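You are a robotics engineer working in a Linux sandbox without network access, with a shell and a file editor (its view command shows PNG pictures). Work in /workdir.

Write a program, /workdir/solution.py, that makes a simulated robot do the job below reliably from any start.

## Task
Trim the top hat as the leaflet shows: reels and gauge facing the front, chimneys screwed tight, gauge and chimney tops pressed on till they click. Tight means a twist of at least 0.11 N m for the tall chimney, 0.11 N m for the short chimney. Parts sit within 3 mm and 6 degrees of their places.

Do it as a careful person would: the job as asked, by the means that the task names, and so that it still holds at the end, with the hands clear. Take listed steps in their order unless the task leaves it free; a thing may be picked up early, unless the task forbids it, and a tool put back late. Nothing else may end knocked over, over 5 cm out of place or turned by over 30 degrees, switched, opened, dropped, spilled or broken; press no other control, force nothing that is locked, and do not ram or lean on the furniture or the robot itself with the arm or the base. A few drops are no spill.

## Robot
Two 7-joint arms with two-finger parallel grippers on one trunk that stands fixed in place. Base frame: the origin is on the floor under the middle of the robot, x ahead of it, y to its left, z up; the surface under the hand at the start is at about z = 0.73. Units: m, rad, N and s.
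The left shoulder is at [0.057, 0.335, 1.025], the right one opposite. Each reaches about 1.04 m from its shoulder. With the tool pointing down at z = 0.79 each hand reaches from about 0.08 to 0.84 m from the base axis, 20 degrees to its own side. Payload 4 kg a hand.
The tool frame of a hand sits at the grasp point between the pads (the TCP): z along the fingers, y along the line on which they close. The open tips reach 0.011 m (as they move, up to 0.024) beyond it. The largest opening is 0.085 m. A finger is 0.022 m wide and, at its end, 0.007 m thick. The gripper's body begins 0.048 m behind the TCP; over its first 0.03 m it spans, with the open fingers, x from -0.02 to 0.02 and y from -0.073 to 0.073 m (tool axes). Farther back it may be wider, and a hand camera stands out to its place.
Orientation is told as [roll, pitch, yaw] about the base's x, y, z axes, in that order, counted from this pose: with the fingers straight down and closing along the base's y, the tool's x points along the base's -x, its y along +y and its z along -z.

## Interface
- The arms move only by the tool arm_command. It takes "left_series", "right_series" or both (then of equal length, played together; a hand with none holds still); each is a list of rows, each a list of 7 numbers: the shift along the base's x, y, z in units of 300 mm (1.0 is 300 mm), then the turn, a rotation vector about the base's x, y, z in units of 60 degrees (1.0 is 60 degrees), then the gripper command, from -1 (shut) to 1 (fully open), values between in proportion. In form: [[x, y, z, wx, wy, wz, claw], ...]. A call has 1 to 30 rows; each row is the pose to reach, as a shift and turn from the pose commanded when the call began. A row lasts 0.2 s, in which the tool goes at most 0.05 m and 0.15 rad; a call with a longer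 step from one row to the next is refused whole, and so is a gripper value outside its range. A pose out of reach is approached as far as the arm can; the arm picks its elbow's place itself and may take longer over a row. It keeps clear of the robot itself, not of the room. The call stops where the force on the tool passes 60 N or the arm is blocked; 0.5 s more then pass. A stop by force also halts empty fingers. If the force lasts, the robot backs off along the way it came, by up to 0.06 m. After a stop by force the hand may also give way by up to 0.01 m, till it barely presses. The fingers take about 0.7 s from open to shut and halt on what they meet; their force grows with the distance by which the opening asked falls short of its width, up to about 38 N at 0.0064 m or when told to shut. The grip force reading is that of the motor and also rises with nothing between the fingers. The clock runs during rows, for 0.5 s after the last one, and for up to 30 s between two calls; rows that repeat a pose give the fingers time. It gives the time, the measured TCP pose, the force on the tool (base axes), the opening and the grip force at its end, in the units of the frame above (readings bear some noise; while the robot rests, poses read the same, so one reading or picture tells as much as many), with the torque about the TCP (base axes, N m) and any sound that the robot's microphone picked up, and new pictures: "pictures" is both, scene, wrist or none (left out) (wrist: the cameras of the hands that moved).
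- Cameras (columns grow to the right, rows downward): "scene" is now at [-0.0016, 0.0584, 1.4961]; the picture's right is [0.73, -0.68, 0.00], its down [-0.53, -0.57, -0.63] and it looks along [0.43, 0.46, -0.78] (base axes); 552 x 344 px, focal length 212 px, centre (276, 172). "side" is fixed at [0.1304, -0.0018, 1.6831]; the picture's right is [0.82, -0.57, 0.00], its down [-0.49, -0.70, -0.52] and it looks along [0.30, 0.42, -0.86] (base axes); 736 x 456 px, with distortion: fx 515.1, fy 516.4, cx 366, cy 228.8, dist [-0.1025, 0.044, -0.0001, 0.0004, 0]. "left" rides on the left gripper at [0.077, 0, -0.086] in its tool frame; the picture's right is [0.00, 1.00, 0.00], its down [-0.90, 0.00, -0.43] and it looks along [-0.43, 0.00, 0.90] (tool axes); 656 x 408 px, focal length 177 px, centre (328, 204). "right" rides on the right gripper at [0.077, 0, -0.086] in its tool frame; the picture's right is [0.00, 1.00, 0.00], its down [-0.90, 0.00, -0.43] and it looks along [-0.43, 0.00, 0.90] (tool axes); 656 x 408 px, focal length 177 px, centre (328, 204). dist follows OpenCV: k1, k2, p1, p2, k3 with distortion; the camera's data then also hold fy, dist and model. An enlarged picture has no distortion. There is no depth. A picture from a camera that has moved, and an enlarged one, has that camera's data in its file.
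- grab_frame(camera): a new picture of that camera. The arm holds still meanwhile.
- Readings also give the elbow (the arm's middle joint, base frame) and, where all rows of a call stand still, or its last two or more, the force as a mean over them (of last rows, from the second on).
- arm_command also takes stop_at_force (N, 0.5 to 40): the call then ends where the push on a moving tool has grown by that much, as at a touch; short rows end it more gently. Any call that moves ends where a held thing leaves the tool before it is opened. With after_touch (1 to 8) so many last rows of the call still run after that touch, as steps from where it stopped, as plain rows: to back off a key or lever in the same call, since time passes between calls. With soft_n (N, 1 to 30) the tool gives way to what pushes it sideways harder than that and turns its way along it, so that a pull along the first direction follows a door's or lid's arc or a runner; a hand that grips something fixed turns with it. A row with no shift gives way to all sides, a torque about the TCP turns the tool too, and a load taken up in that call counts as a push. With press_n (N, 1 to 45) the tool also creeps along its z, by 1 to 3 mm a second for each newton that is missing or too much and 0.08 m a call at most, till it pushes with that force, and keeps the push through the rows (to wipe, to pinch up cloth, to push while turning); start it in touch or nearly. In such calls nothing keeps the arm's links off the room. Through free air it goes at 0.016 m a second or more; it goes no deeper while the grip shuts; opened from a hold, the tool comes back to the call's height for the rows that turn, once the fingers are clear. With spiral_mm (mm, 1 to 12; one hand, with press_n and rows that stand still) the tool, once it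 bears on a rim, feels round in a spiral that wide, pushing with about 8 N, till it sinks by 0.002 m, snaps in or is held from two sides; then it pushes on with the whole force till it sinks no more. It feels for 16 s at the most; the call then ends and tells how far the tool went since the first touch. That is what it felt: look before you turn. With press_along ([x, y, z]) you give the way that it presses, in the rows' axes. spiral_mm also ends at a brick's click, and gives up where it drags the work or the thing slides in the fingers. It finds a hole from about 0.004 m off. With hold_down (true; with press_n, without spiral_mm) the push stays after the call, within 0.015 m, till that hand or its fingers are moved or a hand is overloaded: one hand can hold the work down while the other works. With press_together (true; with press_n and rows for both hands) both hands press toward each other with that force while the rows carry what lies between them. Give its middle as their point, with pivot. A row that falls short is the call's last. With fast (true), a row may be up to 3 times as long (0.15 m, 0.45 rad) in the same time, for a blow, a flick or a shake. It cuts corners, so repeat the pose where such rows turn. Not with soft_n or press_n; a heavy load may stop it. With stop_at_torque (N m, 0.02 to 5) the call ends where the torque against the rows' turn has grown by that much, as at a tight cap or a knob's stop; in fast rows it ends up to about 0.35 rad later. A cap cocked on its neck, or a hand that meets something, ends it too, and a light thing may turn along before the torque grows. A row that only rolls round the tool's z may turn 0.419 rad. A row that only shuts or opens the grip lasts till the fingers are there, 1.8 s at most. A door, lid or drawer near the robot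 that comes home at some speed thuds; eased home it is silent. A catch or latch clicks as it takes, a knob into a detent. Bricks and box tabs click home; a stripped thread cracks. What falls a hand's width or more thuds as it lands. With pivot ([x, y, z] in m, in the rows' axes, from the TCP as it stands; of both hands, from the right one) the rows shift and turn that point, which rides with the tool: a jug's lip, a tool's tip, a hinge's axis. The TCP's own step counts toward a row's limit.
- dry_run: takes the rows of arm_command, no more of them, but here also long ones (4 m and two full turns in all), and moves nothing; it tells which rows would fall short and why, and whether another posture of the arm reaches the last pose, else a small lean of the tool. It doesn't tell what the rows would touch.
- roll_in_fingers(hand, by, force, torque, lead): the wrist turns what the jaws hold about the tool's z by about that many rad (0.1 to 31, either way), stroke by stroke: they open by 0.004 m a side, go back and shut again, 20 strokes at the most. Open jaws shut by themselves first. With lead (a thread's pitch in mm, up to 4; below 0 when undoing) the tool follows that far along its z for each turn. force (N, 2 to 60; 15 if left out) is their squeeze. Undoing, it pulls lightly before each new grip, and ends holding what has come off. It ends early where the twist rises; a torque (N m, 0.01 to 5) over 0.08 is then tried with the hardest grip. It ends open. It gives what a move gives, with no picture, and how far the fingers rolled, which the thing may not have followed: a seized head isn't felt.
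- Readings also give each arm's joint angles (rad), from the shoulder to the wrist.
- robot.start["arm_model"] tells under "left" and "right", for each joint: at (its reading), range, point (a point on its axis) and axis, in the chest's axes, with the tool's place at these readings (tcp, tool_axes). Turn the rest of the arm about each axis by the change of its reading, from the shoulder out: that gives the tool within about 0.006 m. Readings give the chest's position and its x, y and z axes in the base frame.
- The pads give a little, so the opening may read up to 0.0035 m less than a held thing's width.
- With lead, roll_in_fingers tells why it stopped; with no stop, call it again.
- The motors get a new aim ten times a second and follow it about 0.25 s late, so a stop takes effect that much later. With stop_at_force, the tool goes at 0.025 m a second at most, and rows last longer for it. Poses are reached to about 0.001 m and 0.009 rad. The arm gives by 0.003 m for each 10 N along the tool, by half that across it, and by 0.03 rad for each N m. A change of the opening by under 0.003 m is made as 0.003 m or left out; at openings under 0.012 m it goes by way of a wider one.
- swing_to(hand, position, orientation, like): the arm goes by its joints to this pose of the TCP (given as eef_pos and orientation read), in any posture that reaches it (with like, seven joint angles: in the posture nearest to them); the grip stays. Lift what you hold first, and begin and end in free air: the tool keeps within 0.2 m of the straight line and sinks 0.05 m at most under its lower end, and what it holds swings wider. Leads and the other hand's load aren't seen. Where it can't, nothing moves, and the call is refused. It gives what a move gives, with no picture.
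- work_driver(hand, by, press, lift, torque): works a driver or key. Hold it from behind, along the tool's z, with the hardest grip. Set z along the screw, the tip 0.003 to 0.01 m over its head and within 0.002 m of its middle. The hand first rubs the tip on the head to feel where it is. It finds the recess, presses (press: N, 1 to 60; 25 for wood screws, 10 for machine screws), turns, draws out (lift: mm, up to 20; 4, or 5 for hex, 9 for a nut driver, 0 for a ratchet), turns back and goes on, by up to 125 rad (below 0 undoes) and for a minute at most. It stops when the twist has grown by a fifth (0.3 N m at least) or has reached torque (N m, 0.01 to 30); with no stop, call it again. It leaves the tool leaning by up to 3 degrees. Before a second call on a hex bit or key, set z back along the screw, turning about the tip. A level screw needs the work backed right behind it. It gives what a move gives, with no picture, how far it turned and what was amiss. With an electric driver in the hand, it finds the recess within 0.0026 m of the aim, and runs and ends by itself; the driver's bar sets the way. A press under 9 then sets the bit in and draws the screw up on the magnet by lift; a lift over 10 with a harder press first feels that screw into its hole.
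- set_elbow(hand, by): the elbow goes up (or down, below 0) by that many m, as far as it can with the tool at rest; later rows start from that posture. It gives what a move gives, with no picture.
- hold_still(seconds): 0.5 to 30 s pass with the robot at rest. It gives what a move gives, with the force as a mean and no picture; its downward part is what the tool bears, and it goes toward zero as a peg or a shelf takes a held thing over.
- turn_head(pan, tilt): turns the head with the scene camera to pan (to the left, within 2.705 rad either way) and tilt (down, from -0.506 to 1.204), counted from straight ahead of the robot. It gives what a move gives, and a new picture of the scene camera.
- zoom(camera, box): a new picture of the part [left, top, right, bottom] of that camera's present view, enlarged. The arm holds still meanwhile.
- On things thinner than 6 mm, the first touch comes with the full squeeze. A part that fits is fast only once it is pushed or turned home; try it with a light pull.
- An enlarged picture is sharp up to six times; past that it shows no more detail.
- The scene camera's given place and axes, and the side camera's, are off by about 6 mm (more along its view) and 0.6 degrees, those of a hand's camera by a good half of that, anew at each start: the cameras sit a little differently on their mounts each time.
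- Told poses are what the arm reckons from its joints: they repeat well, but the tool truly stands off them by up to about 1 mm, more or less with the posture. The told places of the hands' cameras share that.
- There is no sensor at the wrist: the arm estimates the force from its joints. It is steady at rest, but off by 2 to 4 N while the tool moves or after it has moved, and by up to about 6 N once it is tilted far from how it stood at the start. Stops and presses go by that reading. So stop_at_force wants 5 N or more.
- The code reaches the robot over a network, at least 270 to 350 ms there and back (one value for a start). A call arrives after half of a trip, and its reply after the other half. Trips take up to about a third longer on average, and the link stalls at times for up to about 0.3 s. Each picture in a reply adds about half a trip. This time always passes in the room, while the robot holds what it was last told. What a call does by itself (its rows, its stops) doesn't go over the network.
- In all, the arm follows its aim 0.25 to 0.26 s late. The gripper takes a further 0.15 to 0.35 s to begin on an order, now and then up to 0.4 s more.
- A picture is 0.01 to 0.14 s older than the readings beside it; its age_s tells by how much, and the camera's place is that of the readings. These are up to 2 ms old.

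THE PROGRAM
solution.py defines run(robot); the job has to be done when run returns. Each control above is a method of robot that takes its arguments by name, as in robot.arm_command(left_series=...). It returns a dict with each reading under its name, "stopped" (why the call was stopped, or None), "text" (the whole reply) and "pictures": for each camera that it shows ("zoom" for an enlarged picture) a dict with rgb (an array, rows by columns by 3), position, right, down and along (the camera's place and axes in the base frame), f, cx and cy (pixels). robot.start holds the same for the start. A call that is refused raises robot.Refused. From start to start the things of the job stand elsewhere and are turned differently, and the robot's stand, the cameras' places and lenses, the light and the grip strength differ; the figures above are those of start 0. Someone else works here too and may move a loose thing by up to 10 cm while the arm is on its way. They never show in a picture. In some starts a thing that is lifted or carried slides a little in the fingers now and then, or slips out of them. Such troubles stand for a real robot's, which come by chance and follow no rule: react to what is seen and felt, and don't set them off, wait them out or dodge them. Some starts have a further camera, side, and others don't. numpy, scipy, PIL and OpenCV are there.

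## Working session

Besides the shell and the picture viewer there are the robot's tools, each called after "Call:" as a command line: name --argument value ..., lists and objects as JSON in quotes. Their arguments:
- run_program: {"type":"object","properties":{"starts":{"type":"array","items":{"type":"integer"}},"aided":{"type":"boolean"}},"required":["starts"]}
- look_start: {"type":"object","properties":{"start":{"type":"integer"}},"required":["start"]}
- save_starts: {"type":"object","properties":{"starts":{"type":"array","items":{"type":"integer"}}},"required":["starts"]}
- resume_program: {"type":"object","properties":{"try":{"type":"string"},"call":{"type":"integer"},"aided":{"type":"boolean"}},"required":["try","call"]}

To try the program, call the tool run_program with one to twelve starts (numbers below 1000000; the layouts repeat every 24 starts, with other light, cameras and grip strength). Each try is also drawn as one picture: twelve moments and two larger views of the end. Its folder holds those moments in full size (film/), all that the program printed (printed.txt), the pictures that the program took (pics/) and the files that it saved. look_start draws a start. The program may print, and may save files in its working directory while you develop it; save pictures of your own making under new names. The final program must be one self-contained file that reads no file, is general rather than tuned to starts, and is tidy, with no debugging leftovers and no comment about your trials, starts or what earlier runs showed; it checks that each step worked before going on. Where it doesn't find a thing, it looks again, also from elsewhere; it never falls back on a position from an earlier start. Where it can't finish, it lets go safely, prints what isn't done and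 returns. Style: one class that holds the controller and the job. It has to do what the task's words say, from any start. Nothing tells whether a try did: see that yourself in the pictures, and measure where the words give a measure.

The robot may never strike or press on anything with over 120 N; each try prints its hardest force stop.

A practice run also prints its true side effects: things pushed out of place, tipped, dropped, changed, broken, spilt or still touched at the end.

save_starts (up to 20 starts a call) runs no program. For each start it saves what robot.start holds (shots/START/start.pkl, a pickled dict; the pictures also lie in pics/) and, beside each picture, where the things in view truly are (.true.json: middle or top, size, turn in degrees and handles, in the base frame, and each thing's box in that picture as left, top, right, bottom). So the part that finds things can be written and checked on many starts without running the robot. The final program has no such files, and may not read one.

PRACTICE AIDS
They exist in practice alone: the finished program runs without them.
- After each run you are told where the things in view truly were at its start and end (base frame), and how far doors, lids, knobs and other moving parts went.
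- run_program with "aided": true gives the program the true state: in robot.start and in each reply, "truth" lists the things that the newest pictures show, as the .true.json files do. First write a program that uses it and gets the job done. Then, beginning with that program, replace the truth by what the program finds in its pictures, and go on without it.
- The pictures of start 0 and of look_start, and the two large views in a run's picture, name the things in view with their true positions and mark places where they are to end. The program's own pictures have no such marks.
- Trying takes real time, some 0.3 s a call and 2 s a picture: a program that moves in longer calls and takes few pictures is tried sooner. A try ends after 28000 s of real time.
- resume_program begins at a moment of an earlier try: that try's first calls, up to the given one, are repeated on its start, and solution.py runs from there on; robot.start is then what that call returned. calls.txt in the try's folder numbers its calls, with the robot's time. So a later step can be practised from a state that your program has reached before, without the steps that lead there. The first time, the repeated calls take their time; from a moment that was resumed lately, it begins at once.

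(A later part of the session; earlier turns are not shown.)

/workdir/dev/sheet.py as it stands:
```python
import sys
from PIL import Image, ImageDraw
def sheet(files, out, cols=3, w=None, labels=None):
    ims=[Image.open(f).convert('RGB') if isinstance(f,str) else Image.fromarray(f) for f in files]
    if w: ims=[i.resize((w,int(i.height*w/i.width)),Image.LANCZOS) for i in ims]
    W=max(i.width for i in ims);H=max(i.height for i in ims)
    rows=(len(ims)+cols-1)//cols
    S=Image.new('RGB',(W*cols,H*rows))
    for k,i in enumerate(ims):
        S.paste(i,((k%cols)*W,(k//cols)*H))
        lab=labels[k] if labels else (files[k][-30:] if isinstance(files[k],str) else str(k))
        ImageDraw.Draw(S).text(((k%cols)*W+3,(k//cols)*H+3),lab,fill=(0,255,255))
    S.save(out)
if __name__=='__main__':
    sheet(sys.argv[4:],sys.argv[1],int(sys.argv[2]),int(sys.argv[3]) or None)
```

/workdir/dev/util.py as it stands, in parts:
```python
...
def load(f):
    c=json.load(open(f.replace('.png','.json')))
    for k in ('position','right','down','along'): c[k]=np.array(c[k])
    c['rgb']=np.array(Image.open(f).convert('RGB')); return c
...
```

View /workdir/start0/pics/000_side.png

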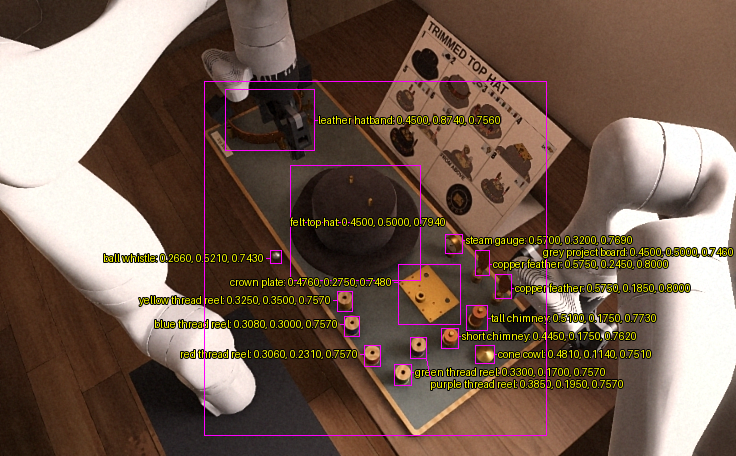

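```bash
cd /workdir; python - <<'E'
import json
d=json.load(open('shots/6/pics/000_side.true.json')) if __import__('os').path.exists('shots/6/pics/000_side.true.json') else None
import glob; print(glob.glob('shots/6/*'), glob.glob('shots/6/pics/*'))
for t in (d if isinstance(d,list) else d.get('things',d)): print(t)
E
cat dev/util.py dev/viz.py dev/e2.py; ls runs/009_start6 runs/009_start6/pics | head -40
```

```text
['shots/6/start.pkl', 'shots/6/pics'] ['shots/6/pics/000_scene.png', 'shots/6/pics/000_left.json', 'shots/6/pics/000_left.png', 'shots/6/pics/000_side.true.json', 'shots/6/pics/000_scene.json', 'shots/6/pics/000_scene.true.json', 'shots/6/pics/000_right.true.json', 'shots/6/pics/000_right.png', 'shots/6/pics/000_left.true.json', 'shots/6/pics/000_side.json', 'shots/6/pics/000_right.json', 'shots/6/pics/000_side.png']
{'name': 'felt top hat', 'centre': [0.45, 0.5, 0.794], 'size': [0.28, 0.28, 0.11], 'yaw': -90.0, 'tilt': 0, 'foot_top_z': [0.739, 0.849], 'box': [297, 178, 400, 264]}
{'name': 'leather hatband', 'centre': [0.431, 0.821, 0.756], 'size': [0.197, 0.215, 0.034], 'yaw': -156.0, 'tilt': 0, 'foot_top_z': [0.739, 0.773], 'box': [228, 267, 323, 358]}
{'name': 'red thread reel', 'centre': [0.325, 0.23, 0.757], 'size': [0.027, 0.028, 0.036], 'yaw': -90.0, 'tilt': 0, 'foot_top_z': [0.739, 0.775], 'box': [427, 172, 438, 188]}
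{'name': 'yellow thread reel', 'centre': [0.325, 0.35, 0.757], 'size': [0.027, 0.028, 0.036], 'yaw': -90.0, 'tilt': 0, 'foot_top_z': [0.739, 0.775], 'box': [409, 195, 420, 212]}
{'name': 'green thread reel', 'centre': [0.33, 0.17, 0.757], 'size': [0.027, 0.028, 0.036], 'yaw': -90.0, 'tilt': 0, 'foot_top_z': [0.739, 0.775], 'box': [434, 162, 445, 177]}
{'name': 'blue thread reel', 'centre': [0.325, 0.29, 0.757], 'size': [0.027, 0.028, 0.036], 'yaw': -90.0, 'tilt': 0, 'foot_top_z': [0.739, 0.775], 'box': [418, 183, 429, 200]}
{'name': 'purple thread reel', 'centre': [0.385, 0.195, 0.757], 'size': [0.027, 0.028, 0.036], 'yaw': -90.0, 'tilt': 0, 'foot_top_z': [0.739, 0.775], 'box': [414, 160, 424, 175]}
{'name': 'copper feather', 'centre': [0.575, 0.245, 0.8], 'size': [0.026, 0.014, 0.122], 'yaw': -90.0, 'tilt': 0, 'foot_top_z': [0.739, 0.861], 'box': [357, 128, 361, 156]}
{'name': 'copper feather', 'centre': [0.575, 0.185, 0.8], 'size': [0.026, 0.014, 0.122], 'yaw': -90.0, 'tilt': 0, 'foot_top_z': [0.739, 0.861], 'box': [366, 119, 371, 146]}
{'name': 'crown plate', 'centre': [0.476, 0.275, 0.748], 'size': [0.104, 0.076, 0.019], 'yaw': -90.0, 'tilt': 0, 'foot_top_z': [0.739, 0.758], 'box': [362, 163, 399, 189]}
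{'name': 'tall chimney', 'centre': [0.51, 0.175, 0.773], 'size': [0.027, 0.028, 0.068], 'yaw': -90.0, 'tilt': 0, 'foot_top_z': [0.739, 0.807], 'box': [383, 138, 392, 158]}
{'name': 'cone cowl', 'centre': [0.265, 0.148, 0.744], 'size': [0.034, 0.034, 0.024], 'yaw': -86.0, 'tilt': 58, 'foot_top_z': [0.72, 0.769], 'box': [456, 170, 464, 181]}
{'name': 'short chimney', 'centre': [0.445, 0.175, 0.762], 'size': [0.027, 0.028, 0.046], 'yaw': -90.0, 'tilt': 0, 'foot_top_z': [0.739, 0.785], 'box': [400, 150, 410, 165]}
{'name': 'ball whistle', 'centre': [0.261, 0.235, 0.743], 'size': [0.022, 0.022, 0.026], 'yaw': 4.0, 'tilt': 0, 'foot_top_z': [0.73, 0.756], 'box': [447, 188, 455, 197]}
{'name': 'steam gauge', 'centre': [0.57, 0.32, 0.769], 'size': [0.038, 0.014, 0.06], 'yaw': -90.0, 'tilt': 0, 'foot_top_z': [0.739, 0.799], 'box': [342, 157, 352, 171]}
{'name': 'grey project board', 'centre': [0.45, 0.5, 0.746], 'size': [0.86, 0.33, 0.033], 'yaw': -90.0, 'tilt': 0, 'foot_top_z': [0.73, 0.763], 'box': [189, 133, 462, 386]}
import json, numpy as np, cv2, glob, sys
from PIL import Image, ImageDraw
sys.path.insert(0,'/workdir/dev')
from sheet import sheet
def load(f):
    c=json.load(open(f.replace('.png','.json')))
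    for k in ('position','right','down','along'): c[k]=np.array(c[k])
    c['rgb']=np.array(Image.open(f).convert('RGB')); return c
def proj(c,P):
    d=np.asarray(P)-c['position']; z=d@c['along']
    return np.stack([c['cx']+c['f']*(d@c['right'])/z,c['cy']+c['f']*(d@c['down'])/z],-1)
def ortho(c,O,U,V,ur,vr,s,step=10,gamma=1.0):
    """plane O+u U+v V (mm) with a grid; s px per mm"""
    u=np.arange(ur[0],ur[1],1/s); v=np.arange(vr[1],vr[0],-1/s)
    P=np.array(O)+u[None,:,None]*np.array(U)/1000+v[:,None,None]*np.array(V)/1000
    q=(proj(c,P)-0.5).astype(np.float32)
    im=cv2.remap(c['rgb'],q[...,0],q[...,1],cv2.INTER_CUBIC)
    im=(255*(im/255.)**gamma).astype(np.uint8)
    o=im.copy()
    for a in range(int(np.ceil(ur[0]/step))*step,int(ur[1]),step):
        x=int(round((a-ur[0])*s)); cv2.line(o,(x,0),(x,im.shape[0]),(0,255,255),1); cv2.putText(im,str(a),(x+2,10),0,0.33,(0,255,0))
    for a in range(int(np.ceil(vr[0]/step))*step,int(vr[1]),step):
        y=int(round((vr[1]-a)*s)); cv2.line(o,(0,y),(im.shape[1],y),(0,255,255),1); cv2.putText(im,str(a),(2,y-2),0,0.33,(0,255,0))
    return cv2.addWeighted(im,0.75,o,0.25,0)
import sys,pickle; sys.path.insert(0,'/workdir/dev')
from util import *
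def draw(view, items, scale=1, gamma=0.8):
    im=(255*(view.colour/255)**gamma).astype(np.uint8)
    im=cv2.resize(im,None,fx=scale,fy=scale,interpolation=cv2.INTER_CUBIC)
    for solids,pose in items:
        P,px,n=seen_edges(view,solids,pose,4)
        for q in px[inside(view,px,0)]:
            x,y=((q+0.5)*scale).astype(int); im[y:y+max(1,scale//2+1),x:x+max(1,scale//2+1)]=(0,255,0)
    return im
exec(open('/workdir/dev/bundle.py').read())
S=pickle.load(open('runs/008_start6/shots.pkl','rb'))
V={i:make_view(S[i],S[i]['tool']@CAMERA) for i in range(19)}
H=flat_pose(0.45,0.5,0.739,-90*DEG)
def hat(p):
    t=p['top']
    return placed([rod(p['R0'],4,t,'felt',top=p['R'],rims='top')]+[s for x in (-p['sx'],p['sx']) for s in (rod(p['sr'],t,p['sh']-0.8,'brass',at=at(x,p['sy']),rims='foot'),rod(p['sr'],p['sh']-0.8,p['sh'],'brass',top=p['sr']-0.8,at=at(x,p['sy']),rims='top'))],H@at(p['hx'],p['hy'],0,p['hyaw']))
def band(p):
    s=[rod(p['ro'],0,p['bh'],'leather',bore=p['ri'])]
    for k in range(-2,3):
        A=pol(p['pr'],-90+k*p['pa']); s+=[rod(p['pw'],p['tz'],p['ph'],'brass',at=A),rod(p['tw'],0,p['tz'],'brass',at=A,rims='top'),box((-22,0),(-p['tw'],p['tw']),(0,p['tz']),None,A)]
    for a in (p['ta'],180-p['ta']): s.append(rod(p['to'],0,p['th'],'brass',bore=p['ti'],at=pol(p['tr'],a)))
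    return placed(s,at(p['bx'],p['by'],739,p['byaw']))
def plate(p):
    s=[box((-p['px'],p['px']),(-p['py'],p['py']),(0,p['pt']),'brass'),rod(p['br'],p['pt'],p['bz'],'brass',bore=p['bb'],at=at(0,p['byy']))]
    s+=[rod(p['hr'],p['pt'],p['pt']+0.1,'hole',at=at(x,p['hyy']),rims='top') for x in (-p['hxx'],p['hxx'])]
    return placed(s,at(p['plx'],p['ply'],739,p['plyaw']))
p=dict(top=90,R=85,R0=88,sx=34,sy=16,sr=4,sh=110,hx=0,hy=0,hyaw=0,**{'c%d'%i:0 for i in range(6)})
sig=dict(top=3,R=3,R0=3,sx=2,sy=2,sr=.5,sh=.5,hx=.5,hy=.5,hyaw=.3,c0=4,c1=4,c2=4,c3=8,c4=8,c5=8)
items=[(V[i],hat,camf(S[i])) for i in range(6)]
p=bundle(items,p,sig,(15,12,9,6,4,3,2,1.5))
B=at(431,821,739,-156)@at(0,15)
p.update(ro=94,ri=90,bh=34,pr=114,pa=26,pw=2.7,ph=28,tz=2.5,tw=9.5,ta=35,to=8.5,ti=6,th=34,tr=104,bx=B[0,3]*1e3,by=B[1,3]*1e3,byaw=-156)
p.update(px=52,py=38,pt=4,br=10,bz=19,bb=4.5,byy=-22,hr=5,hyy=20,hxx=34,plx=475,ply=275,plyaw=-90)
sb=dict(ro=3,ri=3,bh=3,pr=3,pa=2,pw=.5,ph=2,tz=1,tw=2,ta=3,to=1,ti=1,th=2,tr=3,bx=3,by=3,byaw=1)
sp=dict(px=1,py=1,pt=1,br=.5,bz=1,bb=1,byy=2,hr=1,hyy=2,hxx=2,plx=1,ply=1,plyaw=1)
bi=[(V[i],band,camf(S[i])) for i in (8,9,10,12,13,14,15)]; pi=[(V[i],plate,camf(S[i])) for i in (16,17,4)]
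p=bundle(bi[:4],p,sb,(5,4,3,2)); p=bundle(pi,p,sp,(15,10,8,6,4))
p=bundle(items+bi+pi,p,{**sig,**sb,**sp},(4,3,2,1.5))
pickle.dump(p,open('dev/p6.pkl','wb'))
print(np.round(inverse(S[0]['tool'])@np.vstack([np.column_stack([S[0][k] for k in ('right','down','along','position')]),[0,0,0,1]])-CAMERA,4))
sheet([draw(v,[([s for s in sf(p)],np.eye(4))]) if 0 else draw(v,[(placed(sf(p),shift(-sf(p)[0].middle)),shift(sf(p)[0].middle))]) for v,sf,_ in [items[1],items[5],*bi[:2],bi[3],bi[4],bi[6],*pi[:2]]],'dev/a.png',3,620)
runs/009_start6:
calls.txt
film
film.png
pics
printed.txt
shots.pkl
solution.py

runs/009_start6/pics:
000_left.json
000_left.png
000_right.json
000_right.png
000_scene.json
000_scene.png
000_side.json
000_side.png
015_zoom.json
015_zoom.png
022_side.json
022_side.png
035_zoom.json
035_zoom.png
053_zoom.json
053_zoom.png
072_zoom.json
072_zoom.png
078_side.json
078_side.png
090_zoom.json
090_zoom.png
096_side.json
096_side.png
108_zoom.json
108_zoom.png
110_side.json
110_side.png
113_side.json
113_side.png
```

```bash
cd /workdir; df -h . | tail -1; cat dev/t6.py | cut -c1-260; grep -i -n "roll" runs/009_start6/printed.txt | cut -c1-60,250-620 | tail -3; python - <<'E'
import pickle,numpy as np
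for n in range(12):
    s=pickle.load(open(f'shots/{n}/start.pkl','rb'))
    print(n,{k:(p['rgb'].shape[1],round(p['f']),'d' if 'dist' in p else '') for k,p in s['pictures'].items()}, s['left_eef_pos'], s['right_eef_pos'], s['head pan, tilt'], s['left_joint angles'][6], s['right_joint angles'][6])
print(s.keys())
S=pickle.load(open('runs/009_start6/shots.pkl','rb')); print({k:(v.shape if hasattr(v,'shape') and v.size>9 else v) for k,v in S[0].items() if k!='truth'})
E
```

```text
/dev/vda        252G  1.7G   80G   3% /
def pose_of(t):
    return flat_pose(*t['centre'][:2],t['foot_top_z'][0],t['yaw']*DEG)
def tell(b,*names):
    r=b.call('grab_frame',camera='side')
    print('   truth',[(t['name'][:12],t['centre'],t['yaw'],t['tilt']) for t in r['truth'] if any(n in t['name'] for n in names)])
    return r
def carry(b,G,Q,w,tag,force=10,hover=0.05,release=True,up=0.15):
    h='left'
    b.grip(h,w); b.go(h,shift(0,0,0.97-G[2,3])@G); b.line(h,shift(0,0,0.03)@G); b.line(h,G,0.1); b.grip(h,0); b.rep(h,tag+' grip')
    b.line(h,shift(0,0,0.04)@G,0.08); b.line(h,shift(0,0,0.99-G[2,3])@G); b.rep(h,tag+' up')
    b.go(h,shift(0,0,0.99-Q[2,3])@Q); b.line(h,shift(0,0,hover)@Q); b.zoom(h,Q[:3,3]-Z*0.02,3,tag)
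    b.line(h,shift(0,0,-0.004)@Q,0.04,stop_at_force=force); print(tag,'short by',np.round(difference(Q,b.tool(h))[0]*1e3,1))
    if release:
        b.grip(h,w); b.line(h,shift(0,0,0.03)@b.aim[h],0.1); b.line(h,shift(0,0,0.97-b.aim[h][2,3])@b.aim[h])
def run(robot):
    b=Dev(robot); H=b.hatpose(); P=lambda *p: apply(H,np.array(p)*MM); yaw=heading(H)
    b.park('right')
    B=pose_of(b.truth('hatband')[0])@shift(0,0.0148,0)
    G=b.down('left',apply(B,[0,-0.114,0.032]),heading(B)); Q=H@shift(0,0,0.004)@inverse(B)@G
    if not reachable('left',Q): G=G@turn(Z*np.pi); Q=Q@turn(Z*np.pi)
    print(arm_state('left',G),arm_state('left',Q))
    carry(b,G,Q,0.03,'band',hover=0.1); r=tell(b,'felt','band'); H=b.hatpose(r)
    for k,c in ((0,'red'),(2,'green'),(4,'purple')):
        t=pose_of(b.truth(c)[0]); a=(-142+26*k)*DEG
        G=b.down('left',t[:3,3]+Z*0.04,yaw+np.pi/2); Q=b.down('left',P(114*np.cos(a),114*np.sin(a),46.5),yaw+a+np.pi/2)
        carry(b,G,Q,0.036,c)
    r=tell(b,'felt','band','reel'); H=b.hatpose(r)
    t=pose_of(b.truth('plate')[0])@shift(0,-0.001,0); G=b.down('left',apply(t,[0,-0.022,0.031]),yaw); Q=H@shift(0,-0.0043,0.09)@inverse(t)@G
    carry(b,G,Q,0.04,'plate'); r=tell(b,'felt','plate'); H=b.hatpose(r)
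    t=pose_of(b.truth('short')[0]); G=b.down('left',t[:3,3]+Z*0.028,yaw); Q=with_spin('left',b.down('left',P(34,15.7,94+28),yaw),-1.0)
    carry(b,G,Q,0.04,'short',release=False,force=6); tell(b,'felt','short')
    for i in range(12):
        r=b.call('roll_in_fingers',hand='left',by=3.14,force=20,torque=0.14,lead=1.25); b.aim['left']=b.tool('left'); b.rep('left','roll'); tell(b,'felt','short')
        if 'twist' in r['text'] or 'tight' in r['text']: break
    b.save()
37:roll t 260.1 wall 581 p [0.4653, 0.4658, 0.8634] err [0. 
39:roll t 280.0 wall 657 p [0.4653, 0.4654, 0.8631] err [0. 
41:roll t 292.9 wall 708 p [0.4655, 0.465, 0.8632] err [0. 0topped: the twist at the wrist rose to the torque asked for
0 {'scene': (552, 212, ''), 'right': (656, 177, ''), 'left': (656, 177, ''), 'side': (736, 515, 'd')} [0.3259, 0.5036, 1.0959] [0.4551, 0.0669, 1.0674] [0.822, 0.888] -2.557 2.372
1 {'scene': (552, 238, ''), 'right': (656, 177, ''), 'left': (656, 177, ''), 'side': (736, 553, 'd')} [0.4121, 0.4729, 1.0917] [0.4508, 0.0904, 1.0546] [0.754, 0.998] -2.655 2.327
2 {'scene': (552, 231, ''), 'right': (656, 177, ''), 'left': (656, 177, ''), 'side': (736, 532, 'd')} [0.4133, 0.2017, 1.1133] [0.4341, -0.1515, 1.0807] [-0.04, 0.929] 2.756 2.532
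3 {'scene': (552, 226, ''), 'right': (656, 177, ''), 'left': (656, 177, ''), 'side': (736, 363, 'd')} [0.3736, 0.0389, 1.058] [0.4603, -0.4261, 1.0389] [-0.312, 0.888] 2.332 -2.51
4 {'scene': (552, 274, ''), 'right': (656, 177, ''), 'left': (656, 177, ''), 'side': (736, 482, 'd')} [0.482, 0.252, 1.0627] [0.4797, -0.2556, 1.052] [0.073, 0.878] 2.635 2.501
5 {'scene': (552, 285, ''), 'right': (656, 177, ''), 'left': (656, 177, ''), 'side': (736, 553, 'd')} [0.4493, 0.0966, 1.116] [0.4861, -0.243, 1.0304] [-0.098, 0.906] 2.496 2.628
6 {'scene': (552, 233, ''), 'right': (656, 177, ''), 'left': (656, 177, ''), 'side': (736, 406, 'd')} [0.4121, 0.5515, 1.1213] [0.3753, 0.0247, 1.0122] [0.646, 0.984] -2.393 2.3
7 {'scene': (552, 263, ''), 'right': (656, 177, ''), 'left': (656, 177, ''), 'side': (736, 395, 'd')} [0.4203, 0.4658, 1.1008] [0.375, 0.0324, 1.0217] [0.738, 0.967] -2.529 2.314
8 {'scene': (552, 269, ''), 'right': (656, 177, ''), 'left': (656, 177, ''), 'side': (736, 364, 'd')} [0.4501, 0.0965, 1.1039] [0.4117, -0.2054, 1.1163] [-0.089, 0.937] 2.48 2.553
9 {'scene': (552, 283, ''), 'right': (656, 177, ''), 'left': (656, 177, ''), 'side': (736, 520, 'd')} [0.266, 0.3752, 1.0507] [0.3738, 0.0416, 1.0675] [0.579, 0.934] -2.313 2.3
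10 {'scene': (552, 225, ''), 'right': (656, 177, ''), 'left': (656, 177, ''), 'side': (736, 553, 'd')} [0.5194, 0.1592, 1.029] [0.4667, -0.3622, 1.0195] [-0.175, 0.892] 2.51 -2.665
11 {'scene': (552, 206, ''), 'right': (656, 177, ''), 'left': (656, 177, ''), 'side': (736, 553, 'd')} [0.4745, 0.5436, 1.0418] [0.3761, 0.0074, 1.0201] [0.859, 0.871] -2.416 2.325
dict_keys(['stopped', 'text', 'time', 'left_eef_pos', 'left_orientation', 'left_wrist_force', 'left_moment', 'left_gripper_width', 'left_finger_force', 'left_joint angles', 'left_elbow', 'right_eef_pos', 'right_orientation', 'right_wrist_force', 'right_moment', 'right_gripper_width', 'right_finger_force', 'right_joint angles', 'right_elbow', 'chest position', 'chest axes', 'head pan, tilt', 'pictures', 'arm_model'])
{'position': array([0.4141, 0.5006, 0.9597]), 'right': array([-0.0043, -1.    , -0.0014]), 'down': array([-0.9031,  0.0033,  0.4294]), 'along': array([-0.4294,  0.0031, -0.9031]), 'f': 530.3, 'cx': 326.7, 'cy': 248.1, 'age_s': 0.04, 'rgb': (408, 656, 3), 'tag': 'band', 'hand': 'left', 'tool': (4, 4), 'width': 0.0056}
```

```bash
cd /workdir; python - <<'E'
import pickle,numpy as np,sys
sys.path.insert(0,'dev')
from sheet import sheet
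S=pickle.load(open('runs/009_start6/shots.pkl','rb')); T=pickle.load(open('runs/008_start6/shots.pkl','rb'))
print([s['tag'] for s in S]); print([(i,s['tag']) for i,s in enumerate(T)])
for n in (3,4,8): print(n,[(s['tag'],s['hand'][0],round(s['f'])) for s in pickle.load(open(f'runs/007_start{n}/shots.pkl','rb'))])
sheet([s['rgb'] for s in [S[0],S[1],S[4],S[5]]+T[-8:]],'dev/a.png',4,440)
E
```

```text
['band', 'red', 'green', 'purple', 'plate', 'short']
[(0, 'hat'), (1, 'hat'), (2, 'hat'), (3, 'hat'), (4, 'hat'), (5, 'studs'), (6, 'leaf'), (7, 'leaf'), (8, 'band'), (9, 'band'), (10, 'band'), (11, 'band'), (12, 'band'), (13, 'bandpart'), (14, 'bandpart'), (15, 'bandpart'), (16, 'plate'), (17, 'plate'), (18, 'holders'), (19, 'gaugepre'), (20, 'gaugeheld'), (21, 'gaugeside'), (22, 'gaugeside'), (23, 'featherpre'), (24, 'featherheld'), (25, 'featherside'), (26, 'featherside'), (27, 'ballpre'), (28, 'ballheld'), (29, 'ballside'), (30, 'ballside')]
3 [('hat', 'l', 389), ('hat', 'l', 389), ('hat', 'l', 389), ('hat', 'l', 389), ('bandsurvey', 'l', 318), ('band', 'l', 389), ('survey', 'l', 389), ('survey', 'l', 389), ('survey', 'l', 389)]
4 [('hat', 'l', 389), ('hat', 'l', 389), ('hat', 'l', 389), ('hat', 'l', 389), ('bandsurvey', 'l', 318), ('band', 'l', 389), ('survey', 'l', 389), ('survey', 'l', 389), ('survey', 'l', 389)]
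8 [('hat', 'l', 389), ('hat', 'l', 389), ('hat', 'l', 389), ('hat', 'l', 389), ('bandsurvey', 'l', 318), ('band', 'l', 389), ('survey', 'l', 389), ('survey', 'l', 389), ('survey', 'l', 389)]
```

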